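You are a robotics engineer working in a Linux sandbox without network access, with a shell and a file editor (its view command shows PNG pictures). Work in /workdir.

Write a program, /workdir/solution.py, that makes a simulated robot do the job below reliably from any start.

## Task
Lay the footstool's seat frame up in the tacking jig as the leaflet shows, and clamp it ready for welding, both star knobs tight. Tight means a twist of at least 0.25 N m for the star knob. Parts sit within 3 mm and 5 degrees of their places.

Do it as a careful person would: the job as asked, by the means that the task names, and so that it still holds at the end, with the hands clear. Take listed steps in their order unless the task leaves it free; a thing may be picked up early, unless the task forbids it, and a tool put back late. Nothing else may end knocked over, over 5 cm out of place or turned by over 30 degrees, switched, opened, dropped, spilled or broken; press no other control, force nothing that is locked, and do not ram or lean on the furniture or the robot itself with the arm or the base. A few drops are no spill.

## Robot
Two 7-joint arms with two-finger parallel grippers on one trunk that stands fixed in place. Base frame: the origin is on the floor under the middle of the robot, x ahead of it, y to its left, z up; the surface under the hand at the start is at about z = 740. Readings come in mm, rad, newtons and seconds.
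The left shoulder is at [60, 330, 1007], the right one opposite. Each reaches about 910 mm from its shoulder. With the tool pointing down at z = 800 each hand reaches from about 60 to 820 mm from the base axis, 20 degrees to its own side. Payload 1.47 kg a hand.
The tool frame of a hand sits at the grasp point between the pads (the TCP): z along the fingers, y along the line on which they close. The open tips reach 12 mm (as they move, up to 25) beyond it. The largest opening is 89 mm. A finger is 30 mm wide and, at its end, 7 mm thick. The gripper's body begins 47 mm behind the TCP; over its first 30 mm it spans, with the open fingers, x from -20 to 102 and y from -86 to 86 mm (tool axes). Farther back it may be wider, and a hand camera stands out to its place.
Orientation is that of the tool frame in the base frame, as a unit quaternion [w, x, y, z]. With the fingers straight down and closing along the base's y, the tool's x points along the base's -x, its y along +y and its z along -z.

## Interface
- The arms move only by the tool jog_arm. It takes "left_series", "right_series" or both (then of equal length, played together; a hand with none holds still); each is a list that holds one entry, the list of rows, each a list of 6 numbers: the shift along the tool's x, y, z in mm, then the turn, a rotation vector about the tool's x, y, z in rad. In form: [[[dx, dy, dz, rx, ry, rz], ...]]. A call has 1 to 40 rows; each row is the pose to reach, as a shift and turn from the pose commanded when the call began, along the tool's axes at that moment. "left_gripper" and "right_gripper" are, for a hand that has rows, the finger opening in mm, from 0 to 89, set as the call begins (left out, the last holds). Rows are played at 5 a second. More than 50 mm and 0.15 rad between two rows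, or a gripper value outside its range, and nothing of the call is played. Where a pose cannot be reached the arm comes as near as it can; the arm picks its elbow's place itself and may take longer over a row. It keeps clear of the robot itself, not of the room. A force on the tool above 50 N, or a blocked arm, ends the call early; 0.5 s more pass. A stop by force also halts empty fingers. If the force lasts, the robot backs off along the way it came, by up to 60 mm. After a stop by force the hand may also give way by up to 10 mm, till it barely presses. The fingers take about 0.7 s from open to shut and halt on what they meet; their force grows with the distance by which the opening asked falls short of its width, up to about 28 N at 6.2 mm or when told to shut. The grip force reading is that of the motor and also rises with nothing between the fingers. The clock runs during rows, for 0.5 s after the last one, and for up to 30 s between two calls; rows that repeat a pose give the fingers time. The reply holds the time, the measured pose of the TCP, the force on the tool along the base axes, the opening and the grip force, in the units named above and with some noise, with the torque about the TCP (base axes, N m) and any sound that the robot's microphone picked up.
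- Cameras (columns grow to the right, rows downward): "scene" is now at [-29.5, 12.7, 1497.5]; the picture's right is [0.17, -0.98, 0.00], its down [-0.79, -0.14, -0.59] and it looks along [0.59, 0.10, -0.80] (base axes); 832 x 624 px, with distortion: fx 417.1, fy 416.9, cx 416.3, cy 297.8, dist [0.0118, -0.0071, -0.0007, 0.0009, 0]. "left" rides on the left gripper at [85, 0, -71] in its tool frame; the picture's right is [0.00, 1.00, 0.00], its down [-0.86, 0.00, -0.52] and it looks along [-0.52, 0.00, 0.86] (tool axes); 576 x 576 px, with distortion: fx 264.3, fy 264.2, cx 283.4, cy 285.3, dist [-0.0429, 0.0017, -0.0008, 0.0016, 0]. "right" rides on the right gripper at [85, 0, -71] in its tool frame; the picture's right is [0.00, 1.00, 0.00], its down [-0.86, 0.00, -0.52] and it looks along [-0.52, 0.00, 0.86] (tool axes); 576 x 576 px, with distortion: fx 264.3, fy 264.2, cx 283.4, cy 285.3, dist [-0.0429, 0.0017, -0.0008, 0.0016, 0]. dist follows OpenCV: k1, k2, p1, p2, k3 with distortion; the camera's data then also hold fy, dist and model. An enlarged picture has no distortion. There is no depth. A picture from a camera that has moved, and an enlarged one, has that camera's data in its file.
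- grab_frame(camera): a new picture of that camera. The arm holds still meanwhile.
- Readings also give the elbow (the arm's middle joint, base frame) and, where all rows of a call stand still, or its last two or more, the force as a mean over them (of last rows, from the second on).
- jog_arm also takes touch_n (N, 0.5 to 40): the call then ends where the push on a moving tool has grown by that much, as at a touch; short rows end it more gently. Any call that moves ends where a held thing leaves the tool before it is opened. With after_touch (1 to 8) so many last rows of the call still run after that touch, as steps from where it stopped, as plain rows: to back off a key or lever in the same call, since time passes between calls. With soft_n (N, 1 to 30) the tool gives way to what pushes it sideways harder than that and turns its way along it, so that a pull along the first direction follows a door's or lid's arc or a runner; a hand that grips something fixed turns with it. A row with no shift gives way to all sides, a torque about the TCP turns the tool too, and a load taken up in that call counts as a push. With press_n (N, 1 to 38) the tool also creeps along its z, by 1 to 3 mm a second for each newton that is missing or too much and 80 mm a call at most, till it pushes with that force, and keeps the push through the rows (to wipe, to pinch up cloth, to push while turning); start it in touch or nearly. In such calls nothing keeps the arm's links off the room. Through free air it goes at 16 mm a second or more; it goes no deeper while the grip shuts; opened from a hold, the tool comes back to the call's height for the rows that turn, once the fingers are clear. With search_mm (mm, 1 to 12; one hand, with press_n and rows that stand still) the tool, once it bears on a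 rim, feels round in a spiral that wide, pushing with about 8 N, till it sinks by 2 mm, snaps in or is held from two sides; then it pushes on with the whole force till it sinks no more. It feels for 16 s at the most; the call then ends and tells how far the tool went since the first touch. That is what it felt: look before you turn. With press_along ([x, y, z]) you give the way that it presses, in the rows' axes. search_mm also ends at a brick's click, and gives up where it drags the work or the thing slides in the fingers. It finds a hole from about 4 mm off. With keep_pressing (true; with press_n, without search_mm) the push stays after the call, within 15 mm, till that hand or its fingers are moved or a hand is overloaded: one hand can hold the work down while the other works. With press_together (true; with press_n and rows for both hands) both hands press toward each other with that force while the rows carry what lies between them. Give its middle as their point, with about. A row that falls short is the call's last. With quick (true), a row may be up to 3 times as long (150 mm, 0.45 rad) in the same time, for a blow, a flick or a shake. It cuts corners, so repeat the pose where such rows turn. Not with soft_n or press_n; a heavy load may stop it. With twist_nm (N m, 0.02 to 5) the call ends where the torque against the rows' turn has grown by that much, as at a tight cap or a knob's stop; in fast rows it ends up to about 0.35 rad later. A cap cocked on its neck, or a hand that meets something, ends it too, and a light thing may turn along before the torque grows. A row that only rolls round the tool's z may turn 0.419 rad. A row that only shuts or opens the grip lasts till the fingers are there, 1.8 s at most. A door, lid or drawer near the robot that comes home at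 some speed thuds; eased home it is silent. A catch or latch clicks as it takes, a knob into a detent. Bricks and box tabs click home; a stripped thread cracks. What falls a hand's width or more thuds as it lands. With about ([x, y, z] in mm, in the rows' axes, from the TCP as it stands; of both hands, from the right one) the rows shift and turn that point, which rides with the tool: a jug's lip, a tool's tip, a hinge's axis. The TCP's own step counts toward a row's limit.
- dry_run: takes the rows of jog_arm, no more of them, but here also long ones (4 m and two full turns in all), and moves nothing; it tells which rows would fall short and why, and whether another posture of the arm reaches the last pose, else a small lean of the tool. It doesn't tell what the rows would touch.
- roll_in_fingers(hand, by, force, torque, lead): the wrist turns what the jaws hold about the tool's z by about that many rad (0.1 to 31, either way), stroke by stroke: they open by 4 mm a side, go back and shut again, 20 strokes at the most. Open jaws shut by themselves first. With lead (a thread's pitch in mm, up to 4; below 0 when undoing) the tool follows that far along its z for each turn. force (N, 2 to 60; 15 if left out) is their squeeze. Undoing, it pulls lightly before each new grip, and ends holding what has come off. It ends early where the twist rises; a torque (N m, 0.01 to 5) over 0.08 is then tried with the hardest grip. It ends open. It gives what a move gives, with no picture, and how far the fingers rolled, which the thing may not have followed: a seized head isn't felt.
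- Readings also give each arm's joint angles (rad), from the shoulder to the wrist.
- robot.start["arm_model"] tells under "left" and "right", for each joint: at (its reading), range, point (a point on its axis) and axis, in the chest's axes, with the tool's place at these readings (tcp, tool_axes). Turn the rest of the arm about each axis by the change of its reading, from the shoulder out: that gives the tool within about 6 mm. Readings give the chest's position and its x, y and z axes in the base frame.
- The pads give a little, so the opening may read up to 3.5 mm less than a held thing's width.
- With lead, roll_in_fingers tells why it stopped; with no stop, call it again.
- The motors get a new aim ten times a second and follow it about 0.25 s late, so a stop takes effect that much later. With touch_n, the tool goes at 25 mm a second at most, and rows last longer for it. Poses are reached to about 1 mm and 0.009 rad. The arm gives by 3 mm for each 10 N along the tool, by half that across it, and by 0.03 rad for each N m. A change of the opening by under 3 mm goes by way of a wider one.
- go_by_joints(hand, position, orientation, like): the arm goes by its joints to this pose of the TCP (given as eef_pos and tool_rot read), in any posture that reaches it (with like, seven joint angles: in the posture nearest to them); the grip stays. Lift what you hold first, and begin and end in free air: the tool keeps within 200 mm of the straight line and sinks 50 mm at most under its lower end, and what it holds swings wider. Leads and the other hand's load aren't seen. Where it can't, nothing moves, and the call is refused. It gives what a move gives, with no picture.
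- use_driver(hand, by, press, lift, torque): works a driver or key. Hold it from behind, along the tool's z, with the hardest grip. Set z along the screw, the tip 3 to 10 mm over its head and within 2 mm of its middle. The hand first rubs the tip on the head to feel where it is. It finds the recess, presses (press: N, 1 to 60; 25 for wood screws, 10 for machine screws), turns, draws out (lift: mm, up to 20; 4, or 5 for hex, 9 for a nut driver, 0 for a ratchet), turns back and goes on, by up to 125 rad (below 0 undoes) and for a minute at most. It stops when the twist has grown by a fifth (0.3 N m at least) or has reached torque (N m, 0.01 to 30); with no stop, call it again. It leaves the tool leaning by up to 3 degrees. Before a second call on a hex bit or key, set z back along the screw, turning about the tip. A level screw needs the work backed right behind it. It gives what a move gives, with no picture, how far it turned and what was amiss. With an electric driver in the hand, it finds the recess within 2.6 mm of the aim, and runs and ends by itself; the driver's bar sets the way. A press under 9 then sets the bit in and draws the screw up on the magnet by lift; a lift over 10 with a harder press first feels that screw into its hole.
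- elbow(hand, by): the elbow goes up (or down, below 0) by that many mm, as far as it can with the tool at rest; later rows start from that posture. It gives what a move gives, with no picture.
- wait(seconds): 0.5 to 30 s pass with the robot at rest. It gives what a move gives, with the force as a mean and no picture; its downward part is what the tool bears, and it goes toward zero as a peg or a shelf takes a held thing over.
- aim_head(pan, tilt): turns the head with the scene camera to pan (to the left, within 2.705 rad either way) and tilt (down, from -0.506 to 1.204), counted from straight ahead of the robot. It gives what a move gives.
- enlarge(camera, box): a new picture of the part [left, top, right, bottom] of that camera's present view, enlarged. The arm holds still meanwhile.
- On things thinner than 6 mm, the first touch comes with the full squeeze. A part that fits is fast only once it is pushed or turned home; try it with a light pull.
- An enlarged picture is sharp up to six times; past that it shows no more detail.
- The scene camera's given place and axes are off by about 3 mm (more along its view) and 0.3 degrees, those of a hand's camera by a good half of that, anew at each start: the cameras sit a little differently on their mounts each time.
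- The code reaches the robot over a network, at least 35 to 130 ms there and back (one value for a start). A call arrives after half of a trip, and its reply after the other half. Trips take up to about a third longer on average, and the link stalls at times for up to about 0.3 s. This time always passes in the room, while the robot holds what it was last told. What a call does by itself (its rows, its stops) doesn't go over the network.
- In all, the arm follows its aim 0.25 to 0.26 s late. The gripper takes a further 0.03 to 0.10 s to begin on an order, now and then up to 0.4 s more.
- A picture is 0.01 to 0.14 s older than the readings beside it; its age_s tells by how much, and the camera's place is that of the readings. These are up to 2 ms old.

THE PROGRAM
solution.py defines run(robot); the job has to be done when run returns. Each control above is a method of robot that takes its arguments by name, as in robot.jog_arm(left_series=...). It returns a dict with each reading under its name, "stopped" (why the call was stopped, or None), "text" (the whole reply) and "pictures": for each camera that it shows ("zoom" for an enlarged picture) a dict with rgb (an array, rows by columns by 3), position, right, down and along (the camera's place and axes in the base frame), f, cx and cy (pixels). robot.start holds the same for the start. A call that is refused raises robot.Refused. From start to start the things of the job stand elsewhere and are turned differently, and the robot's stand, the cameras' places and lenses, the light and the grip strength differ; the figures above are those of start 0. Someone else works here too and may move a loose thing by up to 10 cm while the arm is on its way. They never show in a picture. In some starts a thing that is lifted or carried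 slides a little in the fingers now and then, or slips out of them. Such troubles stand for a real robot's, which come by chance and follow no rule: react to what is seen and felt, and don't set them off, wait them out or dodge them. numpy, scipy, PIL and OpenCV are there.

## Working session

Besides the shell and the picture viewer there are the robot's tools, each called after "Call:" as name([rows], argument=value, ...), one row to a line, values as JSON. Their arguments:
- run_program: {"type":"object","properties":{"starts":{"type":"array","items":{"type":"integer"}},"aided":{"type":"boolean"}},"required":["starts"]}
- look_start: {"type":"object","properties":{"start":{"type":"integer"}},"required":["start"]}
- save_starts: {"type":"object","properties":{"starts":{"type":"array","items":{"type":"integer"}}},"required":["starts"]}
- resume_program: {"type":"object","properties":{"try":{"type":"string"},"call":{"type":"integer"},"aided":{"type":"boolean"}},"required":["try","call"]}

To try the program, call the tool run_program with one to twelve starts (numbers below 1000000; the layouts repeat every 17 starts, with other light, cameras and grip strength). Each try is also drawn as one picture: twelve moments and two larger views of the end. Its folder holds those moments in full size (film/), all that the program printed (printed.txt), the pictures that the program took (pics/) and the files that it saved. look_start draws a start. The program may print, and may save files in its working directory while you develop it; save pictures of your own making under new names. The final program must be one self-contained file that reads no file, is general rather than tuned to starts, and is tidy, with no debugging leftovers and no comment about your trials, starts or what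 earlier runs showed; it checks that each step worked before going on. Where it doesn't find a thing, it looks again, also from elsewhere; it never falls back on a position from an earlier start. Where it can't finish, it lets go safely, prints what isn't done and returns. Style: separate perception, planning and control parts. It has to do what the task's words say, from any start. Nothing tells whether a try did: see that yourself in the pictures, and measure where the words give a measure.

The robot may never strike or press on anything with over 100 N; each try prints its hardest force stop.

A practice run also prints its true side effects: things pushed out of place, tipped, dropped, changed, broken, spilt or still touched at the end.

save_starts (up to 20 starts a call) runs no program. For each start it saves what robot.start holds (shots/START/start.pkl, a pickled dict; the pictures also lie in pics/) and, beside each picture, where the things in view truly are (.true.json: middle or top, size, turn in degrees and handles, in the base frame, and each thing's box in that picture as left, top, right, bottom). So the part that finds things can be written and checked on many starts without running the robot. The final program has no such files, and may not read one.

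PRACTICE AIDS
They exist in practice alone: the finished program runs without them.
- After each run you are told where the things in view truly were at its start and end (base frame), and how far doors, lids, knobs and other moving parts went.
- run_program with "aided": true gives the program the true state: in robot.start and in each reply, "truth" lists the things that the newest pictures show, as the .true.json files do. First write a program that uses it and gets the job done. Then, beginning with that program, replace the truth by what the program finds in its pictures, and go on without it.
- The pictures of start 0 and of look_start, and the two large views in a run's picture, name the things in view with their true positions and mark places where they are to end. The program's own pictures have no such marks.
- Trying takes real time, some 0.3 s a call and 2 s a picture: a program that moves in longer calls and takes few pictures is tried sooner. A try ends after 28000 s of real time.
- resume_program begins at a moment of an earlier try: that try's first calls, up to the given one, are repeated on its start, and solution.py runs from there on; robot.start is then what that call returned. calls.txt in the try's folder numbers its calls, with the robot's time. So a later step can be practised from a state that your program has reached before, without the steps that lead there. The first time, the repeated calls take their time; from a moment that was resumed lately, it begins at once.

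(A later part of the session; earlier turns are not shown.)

```bash
cd /workdir; cat dev/src/30_parts.py; cat dev/src/60_control.py
```

```text
# =============================================================================
# Perception: parts
# =============================================================================

GOOD_MATCH = 0.65
CONTRASTS = np.array([[0.33, 0.33, 0.33], [1.0, 0, -1.0], [-1.6, 3.2, -1.6]], np.float32)


def outline(view, part, spacing):
    """Points along a part's outline in a view: where they are, outward normals, and their piece."""
    hulls, found = [], []
    for index, (solid, _) in enumerate(part.kind.looks):
        solid = carry(part.pose, solid)
        pixels = view.project(solid)
        first = cv2.convexHull(pixels.astype(np.float32), returnPoints=False)[:, 0]
        second = np.roll(first, -1)
        sides = pixels[second] - pixels[first]
        lengths = np.linalg.norm(sides, axis=1)
        ends = np.cumsum(lengths)
        along = np.arange(spacing / 2, ends[-1], spacing)
        side = np.searchsorted(ends, along)
        share = ((ends[side] - along) / lengths[side])[:, None]
        normals = unit(sides)[:, ::-1] * (1, -1)
        hulls.append((normals, np.sum(normals * pixels[first], axis=1)))
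        found.append((share * solid[first[side]] + (1 - share) * solid[second[side]],
                      normals[side], np.full(len(side), index)))
    points, normals, pieces = map(np.concatenate, zip(*found))
    pixels, keep = view.project(points), np.ones(len(points), bool)
    for index, (faces, offsets) in enumerate(hulls):
        keep &= (pieces == index) | ((pixels @ faces.T - offsets).max(1) > 1.5)
    if part.kind.face:      # a face's long edges count only where no side shows beyond them
        beyond = (view.project(part.solids[0]) @ normals.T).max(0) - np.sum(normals * pixels, axis=1)
        at_end = np.abs((points - part.middle) @ part.pose[:3, 0]) > part.kind.half[0] - 0.1
        keep &= at_end | (beyond < 2.5 * view.pixels_per_mm(part.middle))
    return points[keep], normals[keep], pieces[keep]


@dataclass
class Edges:
    """The edges that one view shows near a part's outline."""
    points: np.ndarray      # on the model
    planes: np.ndarray      # normals of the planes through the eye and the outline
    gaps: np.ndarray        # from the model out to the edge, in mm
    strength: np.ndarray    # how much they look like the part's edges
    hollow: np.ndarray      # where the part's colour is missing inside the outline
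    noise: float            # in mm


def find_edges(view, part, reach, terrain=None):
    """Look across the outline, so many mm each way, for where the part's colour ends; or None."""
    scale = view.pixels_per_mm(part.middle)
    corners = view.project(carry(part.pose, part.kind.corners))
    if (not 0.3 < scale < 25 or np.ptp(corners, axis=0).max() > 2e4
            or (corners.max(0) < 0).any() or (corners.min(0) > view.size).any()):
        return None
    points, normals, pieces = outline(view, part, max(2.0, (2.5 if part.kind.is_rod else 1.2) * scale))
    if not len(points):
        return None
    stride = max(0.5, reach * scale / 24)
    margin = int(np.ceil(max(2.0, 0.7 * scale) / stride))
    count = int(np.ceil(max(reach * scale, 1.5) / stride))
    offsets = np.arange(-count - margin, count + margin + 1) * stride
    pixels = view.project(points)[:, None] + normals[:, None] * offsets[:, None]
    free = sample(view.free, pixels) > 0
    seen = free[:, count:count + 2 * margin + 1].all(1)
    if terrain is not None:
        seen &= ~terrain.hides(points, view.eye)
    if seen.sum() < 3:
        return None
    points, normals, pieces, pixels, free = (a[seen] for a in (points, normals, pieces, pixels, free))
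    colours = sample(view.smooth, pixels)
    likeness, colours = sort_colours(colours), colours @ CONTRASTS.T
    like = np.choose(pieces[:, None], [likeness[colour] for _, colour in part.kind.looks])
    glare = likeness["steel"]
    inner, outer = slice(0, -2 * margin), slice(2 * margin, None)
    slope = np.linalg.norm(np.gradient(colours, axis=1), axis=2)[:, margin:-margin] / stride
    contrast = np.linalg.norm(colours[:, outer] - colours[:, inner], axis=2) \
        / (colours[:, outer, 0] + colours[:, inner, 0] + 20)
    fitness = np.clip(0.1 + like[:, inner] - 0.75 * like[:, outer], 0, 1) * ramp(contrast, 0, 0.25)
    score = np.sqrt(slope) * fitness * (free[:, inner] & free[:, outer])
    score *= 1 - 0.3 * np.linspace(-1, 1, score.shape[1]) ** 2
    rows, best = np.arange(len(points)), score.argmax(1).clip(1, score.shape[1] - 2)
    before, top, after = (slope[rows, best + step] for step in (-1, 0, 1))
    nudge = np.clip((after - before) / 2 / np.maximum(2 * top - before - after, 1e-3), -1, 1)
    local = (points - view.eye) @ view.pose[:3, :3]
    planes = np.c_[normals, -np.sum(normals * local[:, :2], axis=1) / local[:, 2]]
    gaps = (best + nudge - count) * stride * local[:, 2] / view.focal / np.linalg.norm(planes, axis=1)
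    return Edges(points, unit(planes) @ view.pose[:3, :3].T, gaps, ramp(fitness[rows, best], 0.05, 0.4),
                 (np.maximum(like, glare)[:, :count + margin].max(1) < 0.15) & (pieces == 0),
                 0.15 + 0.4 / scale + (0.25 if view.tool is None else 0))


def fit_part(part, views, slack, reaches, axes, terrain):
    """The part moved so that its outlines lie on the edges in the views.

    slack tells how freely it may shift along and turn about the given axes.
    """
    basis = np.kron(np.eye(2), axes[:3, :3]) * np.asarray(slack, float)
    state, fitted = np.zeros(6), replace(part)
    for reach in reaches:
        found = [edges for view in views if (edges := find_edges(view, fitted, reach, terrain))]
        if not found:
            return replace(part, match=0.0)
        points, planes, gaps, strength = (np.concatenate([getattr(edges, name) for edges in found])
                                          for name in ("points", "planes", "gaps", "strength"))
        noise = np.concatenate([np.full(len(edges.gaps), edges.noise) for edges in found])
        slopes = np.c_[planes, np.cross(points - fitted.middle, planes)] @ basis
        step = np.zeros(6)
        for tolerance in (reach, reach / 2, reach / 4, reach / 6):
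            weights = strength / (4 * noise ** 2) \
                / (1 + ((gaps - slopes @ step) / (tolerance + noise)) ** 2) ** 2
            step = np.linalg.solve(slopes.T * weights @ slopes + np.eye(6),
                                   slopes.T @ (weights * gaps) - state)
        state += step
        move = basis @ state
        fitted.pose = shift(part.middle + move[:3]) @ turn(move[3:]) @ shift(-part.middle) @ part.pose
    fitted.match = rate_match(fitted, found, gaps - slopes @ step)
    return fitted


def rate_match(part, found, misfits):
    """How well the edges bear a part out.  Of many views, the worst is taken to be blocked."""
    votes = [edges.strength * ramp(np.abs(misfit) - edges.noise, 1.3, 0.4) - 1.5 * edges.hollow
             for edges, misfit in zip(found, np.split(misfits, np.cumsum([len(e.gaps) for e in found])))]
    order = np.argsort([vote.mean() for vote in votes])[len(found) > 2:]
    votes = np.concatenate([votes[index] for index in order])
    ends = np.abs(np.vstack([found[index].planes for index in order]) @ part.pose[:3, 0]) > 0.3
    if part.kind.is_rod and ends.any():
        return float(0.6 * votes.mean() + 0.4 * votes[ends].mean())
    return float(votes.mean())


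def colour_slice(views, grid, z, colour):
    """Where on a level all views agree that they see a colour."""
    seen = [view.level(view.free, grid, z) for view in views]
    votes = sum(view.level(view.likeness(colour), grid, z) * mask for view, mask in zip(views, seen))
    count = sum(seen)
    return (votes / np.maximum(count, 1)).astype(np.float32) ** 2 * (count >= min(2, len(views)))


def guess_parts(kind, attitude, views, grid, floor_z, allowed, count):
    """Rough poses of parts of one kind that rest in some attitude on a level."""
    (solid, colour), rest = kind.looks[0], ATTITUDES[attitude]
    z = floor_z - carry(rest, kind.corners)[:, 2].min()
    evidence = colour_slice(views, grid, z + carry(rest, solid)[:, 2].mean(), colour)
    if (evidence * allowed).max() < 0.3:
        return []
    radius = grid.step * np.ceil((np.linalg.norm(kind.half) + 12) / grid.step)
    patch = Grid((-radius, -radius), (radius, radius), grid.step)
    if kind.is_rod:
        yaws = np.arange(0, np.pi, 8 / kind.half[0])
    else:
        yaws = np.arange(0, np.pi, np.pi / 12) if attitude == LYING else np.zeros(1)
    centred = carry(rest, solid - solid.mean(0))
    best, best_yaw = np.zeros(grid.shape, np.float32), np.zeros(grid.shape)
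    for yaw in yaws:
        inside = patch.footprint(carry(turn(yaw * Z), centred))
        around = grow(inside, 10 / grid.step) - grow(inside, 3 / grid.step)
        score = cv2.filter2D(evidence, -1, inside / inside.sum() - around / around.sum(),
                             borderType=cv2.BORDER_CONSTANT) * allowed
        best_yaw[score > best] = yaw
        best = np.maximum(best, score)
    guesses = []
    while len(guesses) < count and best.max() > 0.2:
        cell = np.unravel_index(best.argmax(), best.shape)
        middle = np.r_[grid.place(cell), z]
        if attitude == LYING:
            turns = [0] if kind.reversible else [0, np.pi]
        else:
            turns = np.arange(3) * 2 * np.pi / 15 if kind is KNOB else [0]
        poses = [turn((best_yaw[cell] + extra) * Z) @ rest for extra in turns]
        guesses.append([Part(kind, shift(middle - carry(pose, solid.mean(0)) * (1, 1, 0)) @ pose)
                        for pose in poses])
        best[grow(grid.footprint(guesses[-1][0].solids[0]), 4 / grid.step) > 0] = 0
    return guesses


def level_axes(part):
    """Upright axes with y across the part."""
    return turn(heading(part.resting_frame[:3, 0]) * Z)


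def shows_yaw(part):
    return part.kind.repeats <= 5 or part.attitude == LYING


def rate_way_up(knob, views):
    """How well the views agree that a standing knob has its brass boss on top, or underneath."""
    top = knob.middle + circle(6.5, KNOB.half[2])[None]
    brass = [view.sample(view.likeness("brass"), top).mean() for view in views
             if view.sample(view.free, top).all()]
    share = ramp(np.median(brass), 0.1, 0.6) if brass else 0.0
    return share if knob.attitude == INVERTED else 1 - share


def settle(part, views, terrain):
    """Fit a part that lies about: flat on a surface if that suits the views, else aslant."""
    axes = level_axes(part)
    yaw = 0.2 if shows_yaw(part) else 1e-3
    flat = fit_part(part, views, (5, 5, 0.05, 1e-3, 1e-3, yaw), (6, 4, 2.5, 1.5), axes, terrain)
    if part.kind is KNOB and part.attitude != LYING:
        flat.match *= 0.5 + 0.5 * rate_way_up(flat, views)
    if 0.2 < flat.match < 0.93 and (part.kind.is_rod or part.attitude == LYING):
        aslant = fit_part(flat, views, (5, 5, 4, 1e-3, 0.1, yaw), (6, 4, 3, 2, 1.5), axes, terrain)
        if aslant.match > flat.match + 0.06:
            return aslant
    return flat


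def overlap(a, b):
    """Whether two parts would take up the same room."""
    inner = [carry(part.pose, 0.8 * part.kind.pieces[0][0]) for part in (a, b)]
    if inner[0][:, 2].min() > inner[1][:, 2].max() or inner[1][:, 2].min() > inner[0][:, 2].max():
        return False
    hulls = [cv2.convexHull(points[:, :2].astype(np.float32)) for points in inner]
    return cv2.intersectConvexConvex(*hulls)[0] > 0


def find_parts(wanted, views, terrain, grid, known=()):
    """Search a grid for parts besides the known ones; wanted tells how many of each kind at the most."""
    levels = [BENCH_Z, BOARD_Z, PLATE_Z]
    if known:       # a part that was dropped may rest on the stops or on other parts
        levels += [BOARD_Z + 20, PLATE_Z + STOP_HEIGHT, PLATE_Z + 20, PLATE_Z + 32]
    found = []
    for kind in sorted(wanted, key=lambda kind: -kind.half[0]):
        ground = terrain.with_parts([*known, *found]).at(grid.points(0.0))
        candidates = []
        for floor_z in levels:
            borne = (np.abs(ground - floor_z) < 3).astype(np.uint8)
            reach = kind.half[0] / 2 if known and kind.is_rod else 8
            allowed = grow(borne, reach / grid.step) * (ground < floor_z + 11)
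            for attitude in kind.attitudes:
                for variants in guess_parts(kind, attitude, views, grid, floor_z, allowed, wanted[kind] + 3):
                    candidates.append(max((settle(guess, views, terrain) for guess in variants),
                                          key=lambda part: part.match))
        for part in sorted(candidates, key=lambda part: -part.match):
            if (part.match > GOOD_MATCH and not any(overlap(part, other) for other in [*known, *found])
                    and sum(other.kind is kind for other in found) < wanted[kind]):
                found.append(part)
    return found


def relocate(part, views, terrain):
    """Fit anew a part that is taken to rest where it was last seen."""
    yaw = 0.01 if part.kind.is_rod else 0.1 if shows_yaw(part) else 1e-3
    return fit_part(part, views, (1.0, 1.0, 0.05, 1e-3, 1e-3, yaw), (4, 2.5, 1.5), level_axes(part), terrain)


def locate_in_hand(part, tool, views, terrain):
    """Fit a held part; it may have slid or pitched between the pads, and a knob may have spun."""
    across = tool[:3, 1]
    forward = unit(np.cross(across, part.pose[:3, 2]))
    axes = np.column_stack([forward, across, np.cross(forward, across)])
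    spun = 0.15 if part.kind is KNOB else 0.002
    firm = fit_part(part, views, (0.3, 0.1, 0.3, 0.002, 0.005, spun), (2, 1.5), axes, terrain)
    best, to_beat = firm, firm.match + 0.1
    for offset in (0, 0), (0, -9), (0, -18), (12, -4), (-12, -4), (24, 0), (-24, 0), (0, 9):
        guess = replace(part, pose=shift(axes[:, ::2] @ offset) @ part.pose)
        if to_beat < 1:
            slid = fit_part(guess, views, (3, 0.1, 3, 0.002, 0.1, spun), (8, 5, 3, 2, 1.5), axes, terrain)
            merit = slid.match - 0.4 * misplacement(slid, part.pose)[1]
            if merit > to_beat:
                best, to_beat = slid, merit + 0.05
        to_beat = max(to_beat, 0.5)
    return best


def locate_in_jig(part, views, terrain):
    """Fit a part that should sit in its place; it may be a little off or askew."""
    yaw = 1e-3 if part.kind.repeats > 5 else 0.3 if part.kind is KNOB else 0.03
    return fit_part(part, views, (1, 1, 1, 0.01, 0.01, yaw), (4, 2.5, 1.5), level_axes(part), terrain)


def locate_on_stud(knob, views, terrain):
    """Fit a knob that may stand anywhere on the thread above its place."""
    guesses = [replace(knob, pose=shift(rise * Z) @ knob.pose) for rise in (0, 4, 8, 12)]
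    return max((locate_in_jig(guess, views, terrain) for guess in guesses), key=lambda part: part.match)


def misplacement(part, goal):
    """How far a part is from a pose, in mm and in rad, whichever way round it lies."""
    offset = np.linalg.norm(part.middle - goal[:3, 3])
    axes = (0, 2) if part.kind.is_rod else (2,)
    angles = [angle_between(part.pose[:3, axis], goal[:3, axis]) for axis in axes]
    return offset, max(min(angle, np.pi - angle) if part.kind.reversible else angle for angle in angles)


# =============================================================================
# Control
# =============================================================================

class Trouble(Exception):
    """A step did not go as planned."""


class Arm:
    """One arm: keeps track of its commanded pose and plays paths given in the base frame."""

    def __init__(self, rig, side):
        self.rig, self.side = rig, side
        self.aim = self.pose

    def reading(self, name):
        return self.rig.readings[f"{self.side}_{name}"]

    @property
    def pose(self):
        w, x, y, z = self.reading("tool_rot")
        return shift(self.reading("eef_pos")) @ turn(Rotation.from_quat((x, y, z, w)).as_rotvec())

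    @property
    def opening(self):
        return self.reading("gripper_width")

    def holds(self, width):
        return -4.5 < self.opening - width < 2.5

    def rows(self, path):
        steps = inverse(self.aim) @ np.asarray(path)
        return np.c_[steps[:, :3, 3], rotation_vector(steps)]

    def play(self, path, grip=None, **options):
        """Go through tool poses; returns why the arm stopped early, or None."""
        path = list(path)
        while path:
            rows = self.rows(path[:40])
            too_far = np.flatnonzero(np.linalg.norm(rows[:, 3:], axis=1) > 2.8)
            count = too_far[0] if len(too_far) else len(rows)
            order = {f"{self.side}_series": [rows[:count].tolist()], **options}
            if grip is not None:
                order[f"{self.side}_gripper"] = float(grip)
            reply = self.rig.call("jog_arm", **order)
            if reply["stopped"] or any("out of reach" in key for key in reply):
                self.aim = self.pose
                return reply["stopped"] or "out of reach"
            self.aim, path = path[count - 1], path[count:]
        return None

    def travel(self, *stations, grip=None, step=45.0):
        """Move through free air by way of stations, with a short rest at each."""
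        path, here = [], self.aim
        for station in stations:
            path += [*glide(self.side, here, station, step), station]
            here = station
        stopped = self.play(path, grip)
        if stopped:
            raise Trouble(f"the {self.side} arm was stopped: {stopped}")

    def trim(self, tool):
        """Come to a nearby pose as exactly as the motors allow."""
        for _ in range(3):
            if (np.abs((self.pose - tool)[:3, 3]).max() < 0.6
                    and np.abs(rotation_vector(inverse(self.pose) @ tool)).max() < 0.007):
                break
            self.aim = self.pose
            self.travel(tool, step=15.0)
        self.aim = tool

    def feel(self, tool, force, gently=0.0):
        """Go straight to a pose, the last stretch slowly; returns whether a touch ended it sooner."""
        start = self.aim
        length = max(np.linalg.norm((tool - start)[:3, 3]), 1e-3)
        slow = min(gently, length)
        marks = np.r_[np.linspace(0, length - slow, int(np.ceil((length - slow) / 5)) + 1)[1:],
                      np.linspace(length - slow, length, int(np.ceil(slow / 1.5)) + 1)[1:], length]
        path = shift(np.outer(marks / length - 1, (tool - start)[:3, 3])) @ tool
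        stopped = self.play(path, touch_n=force)
        if stopped and "as much as was asked" not in stopped:
            raise Trouble(f"the {self.side} arm was stopped: {stopped}")
        return bool(stopped)

        self.play([self.aim] * 2, opening)

    def sink(self, height, force):
        """Go slowly straight down to a height, unless the push grows by some force first."""
        return self.feel(shift((height - self.aim[2, 3]) * Z) @ self.aim, force, np.inf)

    def press(self, path, force, **options):
        """Go through tool poses while pushing straight down."""
        stopped = self.play(path, press_n=force, press_along=(self.aim[:3, :3].T @ -Z).tolist(), **options)
        self.aim = self.pose
        return stopped

    def insert(self, seat, nudges=()):
        """Lower a held part till the tool is at its seat; returns whether it got there.

        Where the part catches, the hand tries some small shifts, then pushes, then feels round.
        """
        def height():
            return self.pose[2, 3] - seat[2, 3]

        self.sink(seat[2, 3] - 1.5, 4.0)
        for nudge in nudges:
            if height() > 12:
                self.trim(shift(nudge + (height() + 2) * Z) @ seat)
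                self.sink(seat[2, 3] - 1.5, 4.0)
        searched = False
        for _ in range(2):
            if height() > 0.7:
                self.sink(seat[2, 3] - 1.5, 9.0)
            if height() > 2.0:
                self.press([self.aim] * 3, 10.0, search_mm=3.0)
                searched = True
        if searched and height() <= 2.0:
            self.feel(shift((self.aim - seat)[2, 3] * Z) @ seat, 3.0, np.inf)
        return height() <= 2.0

    def screw(self, angle, torque):
        """Roll the knob between the jaws along its thread; returns how far, and whether the torque was met."""
        reply = self.rig.call("roll_in_fingers", hand=self.side, by=angle, force=25.0,
                              torque=torque, lead=THREAD_PITCH * np.sign(angle))
        self.aim = self.pose
        return abs(reply["fingers rolled"]), "torque asked for" in (reply["stopped"] or "")

    def take_posture(self, tool):
        """Go to a pose by the joints, into the posture with the elbow up."""
        x, y, z, w = Rotation.from_matrix(tool[:3, :3]).as_quat().tolist()
        self.rig.call("go_by_joints", hand=self.side, position=tool[:3, 3].tolist(),
                      orientation=[w, x, y, z], like=solve_arm(self.side, tool[None])[0][0].tolist())
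        self.aim = tool if np.linalg.norm((self.pose - tool)[:3, 3]) < 2 else self.pose

    def solids(self):
        """Convex solids round the whole arm as it stands."""
        model = self.rig.robot.start["arm_model"][self.side]
        pose, joints = shift(self.rig.readings["chest position"]), []
        for point, axis, angle, zero in zip(model["point"], model["axis"],
                                            self.reading("joint angles"), model["at"]):
            joints.append(carry(pose, point))
            pose = pose @ shift(point) @ turn(unit(np.array(axis)) * (angle - zero)) \
                @ shift(-np.array(point))
        ball = lathe((45, -66), (80, -25), (80, 25), (45, 66), count=10)
        links = [np.vstack([ball + a, ball + b]) for a, b in zip(joints, joints[1:6])]
        links.append(1.6 * ball + joints[1])
        return links + [carry(self.pose, solid) for solid in HAND_SOLIDS + finger_solids(self.opening)]


class Rig:
    """The robot: its latest readings, its two arms and its three cameras."""

    def __init__(self, robot):
        self.robot = robot
        self.readings = dict(robot.start)
        self.arms = {side: Arm(self, side) for side in SIDES}
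        self.cameras = {name: Camera() for name in ("scene", *SIDES)}
        self.lenses = {name: View(picture, self.cameras[name])
                       for name, picture in robot.start["pictures"].items()}

    def call(self, control, **order):
        try:
            reply = getattr(self.robot, control)(**order)
        except self.robot.Refused as refusal:
            raise Trouble(f"{control} was refused: {refusal}") from None
        self.readings.update(reply)
        return reply

    def aim_head(self, pan, tilt):
        self.call("aim_head", pan=pan, tilt=tilt)
        picture = self.call("grab_frame", camera="scene")["pictures"]["scene"]
        self.lenses["scene"] = View(picture, self.cameras["scene"])

    def look(self, name, points=None):
        """An enlarged view of some points from one camera; without points, a wide one."""
        lens = self.lenses[name]
        if name in self.arms:
            lens.given = self.arms[name].pose @ HAND_CAMERA
        lens.refresh()
        low, high = np.zeros(2), lens.size.astype(float)
        if points is not None:
            pixels = np.clip(lens.project(points), 0, lens.size)
            low, high = pixels.min(0), pixels.max(0)
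        elif name in self.arms:
            low, high = lens.size * (0.08, 0), lens.size * (0.92, 0.84)
        size = lens.size * np.clip(((high - low) / lens.size).max(), 1 / 6, 1)
        corner = np.clip((low + high - size) / 2, 0, lens.size - size)
        box = np.r_[corner, corner + size].round().astype(int).tolist()
        picture = self.call("enlarge", camera=name, box=box)["pictures"]["zoom"]
        blockers = []
        for side, arm in self.arms.items():
            solids = arm.solids()
            if side == name:
                solids = [carry(arm.pose, solid)
                          for solid in HAND_SOLIDS[:1] + finger_solids(arm.opening)]
            blockers += solids
        return View(picture, self.cameras[name], self.arms[name].pose if name in self.arms else None,
                    blockers)

    def look_at(self, name, part, margin=14.0):
        half = part.kind.half + margin
        return self.look(name, carry(part.pose, box_corners(-half, half)))
```

```bash
cd /workdir; cat dev/src/20_views.py dev/src/40_kin.py; cat dev/log.py dev/build.sh dev/ed.py
```

```text
# =============================================================================
# Perception: cameras and calibration
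# =============================================================================

def given_camera_pose(picture):
    pose = shift(picture["position"])
    axes = np.column_stack([picture["right"], picture["down"], picture["along"]])
    pose[:3, :3] = Rotation.from_matrix(axes).as_matrix()
    return pose


class Camera:
    """What has been learnt about one camera: the errors of its given pose, and its colour cast."""

    def __init__(self):
        self.base_error = np.zeros(6)       # shift and turn along the base axes
        self.mount_error = np.zeros(6)      # shift and turn along its own axes
        self.gains = np.ones(3, np.float32)

    def true_pose(self, given):
        pose = turn(-self.base_error[3:]) @ given
        pose[:3, 3] = given[:3, 3] - self.base_error[:3]
        return pose @ shift(self.mount_error[:3]) @ turn(self.mount_error[3:])


class View:
    """An undistorted picture with its camera, and the robot's solids that may hide things."""

    def __init__(self, picture, camera, tool=None, blockers=()):
        self.rgb = np.asarray(picture["rgb"])
        self.focal = float(picture["f"])
        self.centre = np.array([picture["cx"], picture["cy"]]) - 0.5     # pixels count from their middles
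        self.given = given_camera_pose(picture)
        self.camera = camera
        self.tool = tool
        self.blockers = list(blockers)
        self.size = np.array(self.rgb.shape[1::-1])
        self.refresh()

    def refresh(self):
        """Take up the camera's calibration as it now stands."""
        self.pose = self.camera.true_pose(self.given)
        self.eye = self.pose[:3, 3]
        self._cache = {}

    def project(self, points):
        local = (np.asarray(points, float) - self.eye) @ self.pose[:3, :3]
        return local[..., :2] / np.maximum(local[..., 2:], 1.0) * self.focal + self.centre

    def on_plane(self, pixels, z):
        flat = (np.asarray(pixels, float) - self.centre) / self.focal
        rays = np.concatenate([flat, np.ones_like(flat[..., :1])], -1) @ self.pose[:3, :3].T
        return self.eye + rays * (z - self.eye[2]) / np.minimum(rays[..., 2:], -1e-3)

    def pixels_per_mm(self, point):
        return self.focal / max((point - self.eye) @ self.pose[:3, 2], 1.0)

    def ignoring(self, solids):
        """The same view, with what lies behind or before some more solids left out."""
        view = copy.copy(self)
        view._cache = {**self._cache, "free": self.free * (1 - self.silhouette(solids, 2))}
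        return view

    def cached(self, name, make):
        if name not in self._cache:
            self._cache[name] = make()
        return self._cache[name]

    @property
    def colour(self):
        """The picture with the camera's colour cast taken out."""
        return self.rgb * self.camera.gains

    @property
    def free(self):
        """1 where the robot is not in the way."""
        return self.cached("free", lambda: 1 - self.silhouette(self.blockers, 2))

    @property
    def smooth(self):
        return self.cached("smooth", lambda: cv2.GaussianBlur(self.colour, (0, 0), 0.9))

    def likeness(self, colour):
        """How much each pixel looks like one of the named colours, from 0 to 1."""
        maps = self.cached("likeness", lambda: {name: (255 * likeness).astype(np.uint8)
                                                for name, likeness in sort_colours(self.smooth).items()})
        return maps[colour] / np.float32(255)

    def silhouette(self, solids, margin=0):
        """The pixels that convex solids cover, widened by a margin in pixels."""
        mask = np.zeros(self.rgb.shape[:2], np.uint8)
        for corners in solids:
            depth = (corners - self.eye) @ self.pose[:3, 2]
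            if depth.max() > 10 and (depth.min() > 10 or len(corners := self._clip(corners, depth))):
                outline = cv2.convexHull(np.clip(self.project(corners), -3e4, 3e4).astype(np.float32))
                cv2.fillConvexPoly(mask, np.round(outline * 8).astype(np.int32), 1, shift=3)
        return grow(mask, margin)

    @staticmethod
    def _clip(corners, depth, near=10.0):
        """Cut off what lies behind the lens."""
        ahead, behind = corners[depth > near], corners[depth <= near]
        a, b = depth[depth > near][:, None, None], depth[depth <= near][None, :, None]
        cuts = ahead[:, None] + (behind[None] - ahead[:, None]) * (a - near) / (a - b)
        return np.vstack([ahead, cuts.reshape(-1, 3)])

    def sample(self, image, points, outside=0):
        """An image's values where a 2-D grid of points appears."""
        return sample(image, self.project(points), outside)

    def level(self, image, grid, z):
        """An image as it would be if all that it shows lay flat on a grid at height z."""
        plane = np.column_stack([grid.step * Y, grid.step * X, np.r_[grid.low, z] - self.eye])
        lens = np.array([[self.focal, 0, self.centre[0]], [0, self.focal, self.centre[1]], [0, 0, 1]])
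        return cv2.warpPerspective(image, lens @ self.pose[:3, :3].T @ plane, grid.shape[::-1],
                                   flags=cv2.INTER_LINEAR | cv2.WARP_INVERSE_MAP)


def sample(image, pixels, outside=0):
    pixels = np.clip(pixels, -1e4, 1e4).astype(np.float32)
    return cv2.remap(image, pixels[..., 0], pixels[..., 1], cv2.INTER_LINEAR,
                     borderMode=cv2.BORDER_CONSTANT, borderValue=(outside,) * 4)


def disc(radius):
    span = np.arange(-int(radius), int(radius) + 1)
    return (np.hypot(*np.meshgrid(span, span)) <= radius + 0.3).astype(np.uint8)


def grow(image, radius):
    return cv2.dilate(image, disc(radius)) if radius >= 1 else image


class Grid:
    """A level raster; rows run along the base's x and columns along its y."""

    def __init__(self, low, high, step):
        self.low, self.step = np.array(low[:2], float), step
        self.shape = tuple(np.round((np.array(high[:2]) - self.low) / step).astype(int) + 1)

    def points(self, z):
        cells = np.moveaxis(np.indices(self.shape), 0, -1)
        return np.dstack([self.low + cells * self.step, np.broadcast_to(z, self.shape)])

    def cells(self, points):
        return (np.asarray(points)[..., :2] - self.low) / self.step

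    def place(self, cell):
        return self.low + np.asarray(cell) * self.step

    def footprint(self, corners):
        """The cells under a convex solid."""
        mask = np.zeros(self.shape, np.uint8)
        outline = cv2.convexHull(self.cells(corners)[:, ::-1].astype(np.float32))
        return cv2.fillConvexPoly(mask, np.round(outline * 8).astype(np.int32), 1, shift=3)


def ramp(values, low, high):
    return np.clip((values - low) / (high - low), 0, 1).astype(np.float32)


def tints(colour):
    """Warmth (red against blue) and greenness of each pixel, whatever its brightness."""
    red, green, blue = np.moveaxis(np.log(colour + 8), -1, 0)
    return red - blue, green - (red + blue) / 2


def sort_colours(colour):
    warmth, greenness = tints(colour)
    value = colour.mean(-1)
    neutral = ramp(np.abs(warmth - 0.05), 0.33, 0.22) * ramp(greenness, 0.08, 0.03)
    unlike_floor = ramp(greenness + value / 1000, 0.065, 0.03)
    return {"blue": ramp(-warmth, 0.25, 0.55),
            "red": ramp(-greenness, 0.12, 0.28) * ramp(warmth, 0.2, 0.45),
            "dark": neutral * ramp(value + 500 * greenness, 125, 85) * (0.75 + 0.25 * unlike_floor),
            "steel": neutral * ramp(greenness, -0.06, -0.03)
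            * (0.6 * ramp(value, 50, 105) + 0.4 * ramp(value, 105, 220)),
            "chrome": ramp(np.abs(warmth - 0.2), 0.5, 0.35) * ramp(value, 30, 60),
            "brass": ramp(warmth, 0.3, 0.7) * ramp(greenness, -0.1, 0),
            "wood": ramp(warmth, 0.22, 0.34) * ramp(greenness, -0.06, -0.01),
            "green": ramp(greenness, 0.04, 0.09) * ramp(warmth, 0.4, 0.25),
            "white": ramp(value, 130, 150)}


def find_jig(view):
    """The jig's pose to a few mm, from its pattern of yellow stops on grey; or None."""
    grid = Grid((150, -600), (1050, 600), 3.0)
    colour = view.level(view.colour, grid, PLATE_Z + STOP_HEIGHT / 2)
    warmth = tints(colour)[0]
    yellow = ramp(warmth, 0.3, 0.8)
    grey = ramp(-np.abs(warmth), -0.35, -0.2) * ramp(colour.mean(-1), 35, 60)
    patch = Grid((-210, -210), (210, 210), grid.step)
    best = (0.0, None)
    for yaw in np.radians(np.arange(-90, 90, 3)):
        turned = turn(yaw * Z)
        on_stops = sum(patch.footprint(carry(turned, stop)) for stop in STOP_SOLIDS).clip(0, 1)
        between = patch.footprint(carry(turned, PLATE_SOLID)) * (1 - grow(on_stops, 2))
        score = (mean_under(yellow, on_stops) - mean_under(yellow, between)) \
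            * mean_under(grey, between)
        cell = np.unravel_index(score.argmax(), score.shape)
        if score[cell] > best[0]:
            best = (score[cell], shift((*grid.place(cell), PLATE_Z)) @ turned)
    return best[1] if best[0] > 0.25 else None


def mean_under(image, stencil):
    """The image's mean under a stencil, for every place of the stencil's middle."""
    kernel = stencil.astype(np.float32) / max(stencil.sum(), 1)
    return cv2.filter2D(image, -1, kernel, borderType=cv2.BORDER_CONSTANT)


def find_ring(view, near):
    """The pixel at the middle of the blue ring round a hole that lies near a point; or None."""
    grid = Grid(near - 24, near + 24, 0.2)
    points = grid.points(near[2])
    blueness = cv2.GaussianBlur(-tints(view.sample(view.colour, points))[0], (0, 0), 1.5)
    plain, blue = np.median(blueness), np.percentile(blueness, 96)
    if blue - plain < 0.3:
        return None
    mask = (blueness > (plain + blue) / 2) & (view.sample(view.free, points) > 0)
    outlines = cv2.findContours(mask.astype(np.uint8), cv2.RETR_EXTERNAL, cv2.CHAIN_APPROX_NONE)[0]
    if not outlines:
        return None
    rim = grid.place(max(outlines, key=len)[:, 0, ::-1]) - near[:2]
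    middle = np.linalg.lstsq(np.c_[2 * rim, np.ones(len(rim))], (rim ** 2).sum(1), rcond=None)[0][:2]
    radii = np.linalg.norm(rim - middle, axis=1)
    if radii.std() > 0.3 or abs(radii.mean() - RING_RADIUS) > 1.0:
        return None
    return view.project(near + (*middle, 0))


def balance_colours(camera, views, jig):
    """Set a camera's gains so that the bare middle of the steel plate comes out grey."""
    patch = carry(jig, Grid((-20, -50), (20, 50), 2.0).points(0.0))
    seen = [view.sample(view.rgb, patch)[view.sample(view.free, patch) > 0] for view in views]
    grey = np.median(np.vstack(seen), axis=0)
    camera.gains = (grey.mean() / grey).astype(np.float32)


def fit_base_error(camera, views):
    """Find the part of a hand camera's error that stays put in the base frame as the hand turns."""
    def misfit(x):
        camera.base_error = x[:6]
        mount = HAND_CAMERA @ shift(x[6:9]) @ turn(x[9:])
        gaps = np.array([inverse(view.tool @ mount) @ camera.true_pose(view.given) for view in views])
        return np.r_[gaps[:, :3, 3].ravel() / 0.15, rotation_vector(gaps).ravel() / 0.0008,
                     x / np.tile(np.repeat((2.0, 0.004), 3), 2)]

    camera.base_error = least_squares(misfit, np.zeros(12), x_scale="jac").x[:6]


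def calibrate(views, jig):
    """Fit the jig's pose and the cameras' mounts to the rings that the views show.

    Returns the jig's pose and the misfit in mm; None for a camera that saw too few rings.
    """
    cameras = list({id(view.camera): view.camera for view in views}.values())
    sightings = [(view, hole, pixel) for view in views for hole in HOLES
                 if (pixel := find_ring(view, carry(jig, hole))) is not None]
    if any(sum(view.camera is camera for view, _, _ in sightings) < 3 for camera in cameras):
        return None
    spread = np.concatenate([np.repeat((2.0, 0.004), 3) * (1 if any(
        view.camera is camera and view.tool is not None for view in views) else 2)
        for camera in cameras])

    def apply(x):
        for camera, error in zip(cameras, x[4:].reshape(-1, 6)):
            camera.mount_error = error
        for view in views:
            view.refresh()
        return shift(x[:3]) @ jig @ turn(x[3] * Z)

    def misfit(x):
        pose = apply(x)
        errors = [(view.project(carry(pose, hole)) - pixel) / view.pixels_per_mm(carry(pose, hole))
                  for view, hole, pixel in sightings]
        return np.r_[np.ravel(errors) / 0.2, x[4:] / spread, x[2] / 1.0]

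    fit = least_squares(misfit, np.zeros(4 + len(spread)), x_scale="jac", loss="soft_l1", f_scale=2)
    return apply(fit.x), 0.2 * np.std(fit.fun[:2 * len(sightings)])


# =============================================================================
# Planning: the arms' reach
# =============================================================================

UPPER_ARM, FOREARM = np.hypot(52.5, 293.0), np.hypot(77.5, 342.5)
FOREARM_BEND = np.arctan2(77.5, 342.5)
UPPER_ARM_BEND = np.arctan2(52.5, 293.0)
WRIST_OFFSET, WRIST_TO_TCP = 76.0, 246.8
HAND_SPINE = np.array([(0, 0, 0), (85, 0, -85), (0, 0, -120), (0, 0, -WRIST_TO_TCP)])


def solve_arm(side, tools):
    """Joint angles with the elbow up for a stack of tool poses; also the wrists and forearms."""
    axis = tools[:, :3, 2]
    flange = tools[:, :3, 3] - WRIST_TO_TCP * axis - SHOULDERS[side]
    forward = unit(flange)
    for _ in range(10):
        wrist = flange - WRIST_OFFSET * unit(forward - axis * np.sum(forward * axis, -1, keepdims=True))
        distance = np.linalg.norm(wrist, axis=-1)
        span = np.clip(distance, 100, UPPER_ARM + FOREARM - 1e-6)
        pan, rise = heading(wrist), np.arcsin(wrist[:, 2] / distance)
        lower = rise - FOREARM_BEND - np.arccos(
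            (FOREARM ** 2 + span ** 2 - UPPER_ARM ** 2) / (2 * FOREARM * span))
        forward = np.c_[np.cos(pan) * np.cos(lower), np.sin(pan) * np.cos(lower), np.sin(lower)]
    upper = rise + UPPER_ARM_BEND + np.arccos(
        (UPPER_ARM ** 2 + span ** 2 - FOREARM ** 2) / (2 * UPPER_ARM * span))
    across = np.c_[-np.sin(pan), np.cos(pan), np.zeros_like(pan)]
    forearm = np.stack([np.cross(across, forward), across, forward], axis=1)
    hand = forearm @ tools[:, :3, :3] * (-1, -1, 1)
    flip = -SIDES[side]
    joints = np.c_[flip * pan, np.pi / 2 - upper, np.zeros_like(pan), upper - lower,
                   flip * np.arctan2(hand[:, 1, 2], hand[:, 0, 2]),
                   np.arccos(np.clip(hand[:, 2, 2], -1, 1)),
                   flip * np.arctan2(hand[:, 2, 1], -hand[:, 2, 0])]
    return joints, wrist + SHOULDERS[side], forward


def clearances(side, tools, wrists):
    """How far a hand stays from its own arm's column, from the other's, and from the other, parked hand."""
    spine = np.concatenate([carry(tools, HAND_SPINE), wrists[:, None]], axis=1)
    own, other = (np.linalg.norm(spine[..., :2] - SHOULDERS[side][:2] * (1, sign), axis=2).min(1)
                  for sign in (1, -1))
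    parked = carry(parking_pose(side), HAND_SPINE) * (1, -1, 1)
    return own, other, np.linalg.norm(spine[:, :, None] - parked, axis=3).min((1, 2))


def strain(side, tools):
    """How awkward each tool pose is for an arm: 0 when easy, infinite when out of reach."""
    joints, wrists, _ = solve_arm(side, tools.reshape(-1, 4, 4))
    distance = np.linalg.norm(wrists - SHOULDERS[side], axis=1)
    own, other, parked = clearances(side, tools.reshape(-1, 4, 4), wrists)
    zones = ((distance, 605, 641), (-distance, -270, -200), (joints[:, 3], 2.75, 3.05),
             (np.abs(joints[:, 4]), 1.6, 2.5), (-joints[:, 5], -0.55, -0.28),
             (joints[:, 5], 2.3, 2.7), (np.abs(joints[:, 6]), 2.0, 2.8), (joints[:, 0], 1.2, 1.6),
             (-own, -200, -155), (-other, -270, -205), (-parked, -250, -180))    # (value, easy, limit)
    cost = np.zeros(len(joints))
    for value, easy, limit in zones:
        excess = np.maximum(value - easy, 0) / (limit - easy)
        cost += np.where(excess > 1, np.inf, excess ** 2)
    return cost.reshape(tools.shape[:-2])


def lean_and_yaw(side, tool):
    """Split a tool's orientation into a lean from the vertical and a yaw that the wrist can wind to."""
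    axis = tool[:3, 2]
    lean = unit(np.cross(-Z, axis)) * angle_between(-Z, axis)
    outward = heading(tool[:3, 3] - WRIST_TO_TCP * axis - SHOULDERS[side])
    return lean, outward + wrap(heading((turn(-lean) @ tool)[:3, 0]) - outward)


def glide(side, start, end, step):
    """Tool poses from start (left out) to end, no more than a step apart, easing in and out."""
    (lean0, yaw0), (lean1, yaw1) = lean_and_yaw(side, start), lean_and_yaw(side, end)
    travel = end[:3, 3] - start[:3, 3]
    turning = np.linalg.norm(lean1 - lean0) + abs(yaw1 - yaw0)
    count = max(1, int(np.ceil(max(np.linalg.norm(travel) / step, turning / 0.14))))
    speeds = np.ones(count) if count < 3 else np.r_[0.5, np.ones(count - 1), 0.5]
    share = np.cumsum(speeds)[:, None] / speeds.sum()
    return shift(start[:3, 3] + share * travel) @ turn(lean0 + share * (lean1 - lean0)) \
        @ spin(Z, yaw0 + share[:, 0] * (yaw1 - yaw0)) @ DOWNWARD


def viewing_poses(target, yaws, tilts, distances, raises=(0.25,)):
    """Tool poses whose camera sees a target at some distance, a little above the picture's middle."""
    yaw, tilt, distance, up = np.array(list(itertools.product(yaws, tilts, distances, raises))).T
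    sight = np.c_[np.zeros_like(up), -np.sin(up), np.cos(up)] * distance[:, None]
    tools = spin(Z, yaw) @ DOWNWARD @ spin(Y, tilt)
    tools[:, :3, 3] = target - (tools @ HAND_CAMERA @ shift(sight))[:, :3, 3]
    return tools


def overview_pose(side, target, yaw, tilt, distance):
    """A reachable pose, high over the bench, that comes near the wished view of a target; or None."""
    yaws, tilts = yaw + np.linspace(-0.6, 0.6, 7), tilt + np.linspace(-0.45, 0.6, 8)
    tools = viewing_poses(target, yaws, tilts, [distance], (0.1, 0.2, 0.3))
    wish = np.array([abs(a - yaw) + abs(b - tilt) + abs(c - 0.2) for a, b, c in
                     itertools.product(yaws, tilts, (0.1, 0.2, 0.3))])
    cost = wish + 0.5 * strain(side, tools) + np.where(tools[:, 2, 3] < BENCH_Z + 170, np.inf, 0)
    return tools[cost.argmin()] if np.isfinite(cost.min()) else None


@functools.cache
def parking_pose(side):
    """Off to the side, where the arm hides nothing from the head and its camera has the jig in view."""
    return viewing_poses(np.array([600.0, 0.0, 800.0]), [1.9 * SIDES[side]], [-0.8], [680], (0.15,))[0]


# ---- development logging (not part of the final program)
import pickle, time as _time, os as _os
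_T0=_time.time(); _N=[0]; _LOG=open('log.txt','w'); _RIG=[None]
def _p(*a):
    print(f"[{_N[0]} {_RIG[0].readings['time_s'] if _RIG[0] else 0:.0f}]",*a,file=_LOG,flush=True)
def _r(a,n=1): return np.round(np.asarray(a,float),n).tolist()
_SEEN={'time_s','stopped','text','pictures','chest position','chest axes','head pan, tilt','fingers rolled','strokes'}
_call=Rig.call
def call(self,control,**o):
    _RIG[0]=self; _N[0]+=1
    r=_call(self,control,**o)
    side=o.get('hand') or ('left' if 'left_series' in o else 'right')
    if control in('roll_in_fingers',) or 'search_mm' in o: _p('  ROLL' if 'hand' in o else '  SEARCH',r[side+'_eef_pos'],r.get('fingers rolled') or r.get(f'the {side} tool went since the first touch'),(r['stopped'] or '').split('hand): ')[-1][:70])
    elif r['stopped'] and 'as much as was asked' not in r['stopped'] or any('out of reach' in k for k in r): _p('  stop:',(r['stopped'] or [k for k in r if 'reach' in k][0]).replace('the force on the tool changed by as much as was asked','touch').replace('the commanded pose','cmd')[:150],_r(r[side+'_eef_pos']),'F',r[side+'_contact_force'],'w',r[side+'_gripper_width'])
    for k in r:
        if k not in _SEEN and not k.startswith(('left','right','the left','the right','stopped in row')) and 'cx and cy' not in k: _p('  key',k,str(r[k])[:150])
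    return r
Rig.call=call
def _draw(part,views,tag):
    ims=[]
    for v in views[:6]:
        px=v.project(carry(part.pose,part.kind.corners)); sc=v.pixels_per_mm(part.middle)
        lo,hi=np.clip(px.min(0)-14*sc,0,v.size),np.clip(px.max(0)+14*sc,0,v.size); w=(hi-lo).max()
        if w<5: continue
        o=(lo+hi)/2-w/2; k=400/w
        im=cv2.warpAffine(np.clip(v.colour*1.3,0,255).astype(np.uint8),np.array([[k,0,-k*o[0]],[0,k,-k*o[1]]]),(400,400),flags=cv2.INTER_CUBIC)
        e=find_edges(v,part,1.5)
        if e is not None:
            for p,q,s in zip((v.project(e.points)-o)*k,(v.project(e.points+e.planes*e.gaps[:,None])-o)*k,e.strength):
                cv2.circle(im,tuple(np.round(q).astype(int)),1,(int(255*(1-s)),int(255*s),0),-1)
                cv2.circle(im,tuple(np.round(p).astype(int)),0,(255,255,255),-1)
        cv2.putText(im,f'{_N[0]} {tag} {part.match:.2f}',(4,18),0,.55,(255,255,0),2); ims.append(im)
    if ims: cv2.imwrite(f'd{_N[0]:03d}_{tag}.jpg',np.hstack(ims)[...,::-1])
def _pk(v): return dict(name=[n for n,c in _RIG[0].cameras.items() if c is v.camera][0],rgb=cv2.imencode('.png',v.rgb)[1],f=v.focal,cx=v.centre[0]+.5,cy=v.centre[1]+.5,position=v.given[:3,3],right=v.given[:3,0],down=v.given[:3,1],along=v.given[:3,2],tool=v.tool,blockers=v.blockers)
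def _dump(tag,views,**more):
    j=_JOB[0]
    pickle.dump(dict(views=[_pk(v) for v in views],cams={n:vars(c) for n,c in _RIG[0].cameras.items()},jig=j.jig,parts=[(p.kind.name,p.pose,p.place) for p in j.parts],**more),open(f'v{_N[0]:03d}_{tag}.pkl','wb'))
_JOB=[None]; _QUIET=[False]
def _wrapfit(name,tag):
    f=globals()[name]
    def g(part,*a,**k):
        r=f(part,*a,**k); views=[x for x in a if isinstance(x,list)][0]
        if not _QUIET[0]:
            ax=a[0] if tag=='hand' else np.eye(4)
            _p(f'  {tag} m{r.match:.2f} d',_r((r.middle-part.middle)@ax[:3,:3]),'deg',_r(np.degrees(rotation_vector(r.pose@inverse(part.pose))@ax[:3,:3])))
            _draw(r,views,tag); _dump(tag,views,kind=part.kind.name,guess=part.pose,fit=r.pose,tool=ax)
        return r
    globals()[name]=g
for _n,_t in (('relocate','loose'),('locate_in_hand','hand'),('locate_in_jig','seat')): _wrapfit(_n,_t)
def _wrap(cls,name,before=None,after=None):
    f=getattr(cls,name)
    def g(self,*a,**k):
        if before: before(self,*a,**k)
        r=f(self,*a,**k)
        if after: after(self,r,*a,**k)
        return r
    setattr(cls,name,g)
_lean=lambda t:int(round(np.degrees(angle_between(t[:3,2],-Z))))
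def _stock0(j,views): _JOB[0]=j; _QUIET[0]=True; _dump('stock',views); j._old=list(j.parts)
def _stock1(j,r,views):
    _QUIET[0]=False
    _p('STOCK',len(j.parts),'placed',sum(p.place is not None for p in j.parts),'jig',_r(j.jig[:3,3],2),'real',round(_time.time()-_T0))
    for p in j.parts:
        if j._old and not any(o.kind is p.kind and np.linalg.norm(o.middle-p.middle)<2 and o.place==p.place for o in j._old): _p('   new',p.kind.name,_r(p.middle),'yaw',_r(np.degrees(heading(p.pose[:3,0])),0),'z axis',_r(p.pose[:3,2],2),'m',round(p.match,2),p.place)
_wrap(Job,'take_stock',_stock0,_stock1)
_wrap(Job,'carry_out',lambda j,m:_p('SLIDE',m.part.kind.name,_r(m.part.middle,0),'>',_r(m.target[:3,3],0),_r(np.degrees([heading(m.part.pose[:3,0]),heading(m.target[:3,0])]),0),m.side,_lean(m.path[0])) if isinstance(m,Slide) else _p('MOVE',m.part.kind.name,m.part.attitude,_r(m.part.middle,0),'>',m.place,m.side,f'c{m.cost:.1f} lean {_lean(m.pick)}/{_lean(m.target@inverse(m.held))} open {m.opening}'))
_wrap(Arm,'feel',None,lambda a,r,tool,force,gently=0:(gently or r) and _p('  feel',r,'err',_r((a.pose-tool)[:3,3]),f'{force:.0f}N'))
_wrap(Arm,'set_grip',None,lambda a,r,o:o==0 and _p('  grip',a.opening,a.reading('finger_force'),'F',a.reading('contact_force')))
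_ti=Trouble.__init__
def _tinit(self,m): _ti(self,m); _p('TROUBLE',m[:100],[a.opening for a in _RIG[0].arms.values()])
Trouble.__init__=_tinit
MAX_SETBACKS=5
_run=run
def run(robot):
    _run(robot); import resource; _p('END real',round(_time.time()-_T0),'cpu',round(_time.process_time()),'rss',resource.getrusage(resource.RUSAGE_SELF).ru_maxrss//1024)
#!/bin/bash
cd /workdir; cat dev/src/*.py "$@" > solution.py; python3 -m py_compile solution.py
def sub(path,*pairs):
    path='/workdir/dev/'+path; s=open(path).read()
    for a,b in zip(pairs[::2],pairs[1::2]):
        assert s.count(a)==1,(s.count(a),a)
        s=s.replace(a,b)
    open(path,'w').write(s)
def between(path,a,b,new):
    path='/workdir/dev/'+path; s=open(path).read()
    i=s.index(a); j=len(s) if b is None else s.index(b,i)
    open(path,'w').write(s[:i]+new+s[j:])
```

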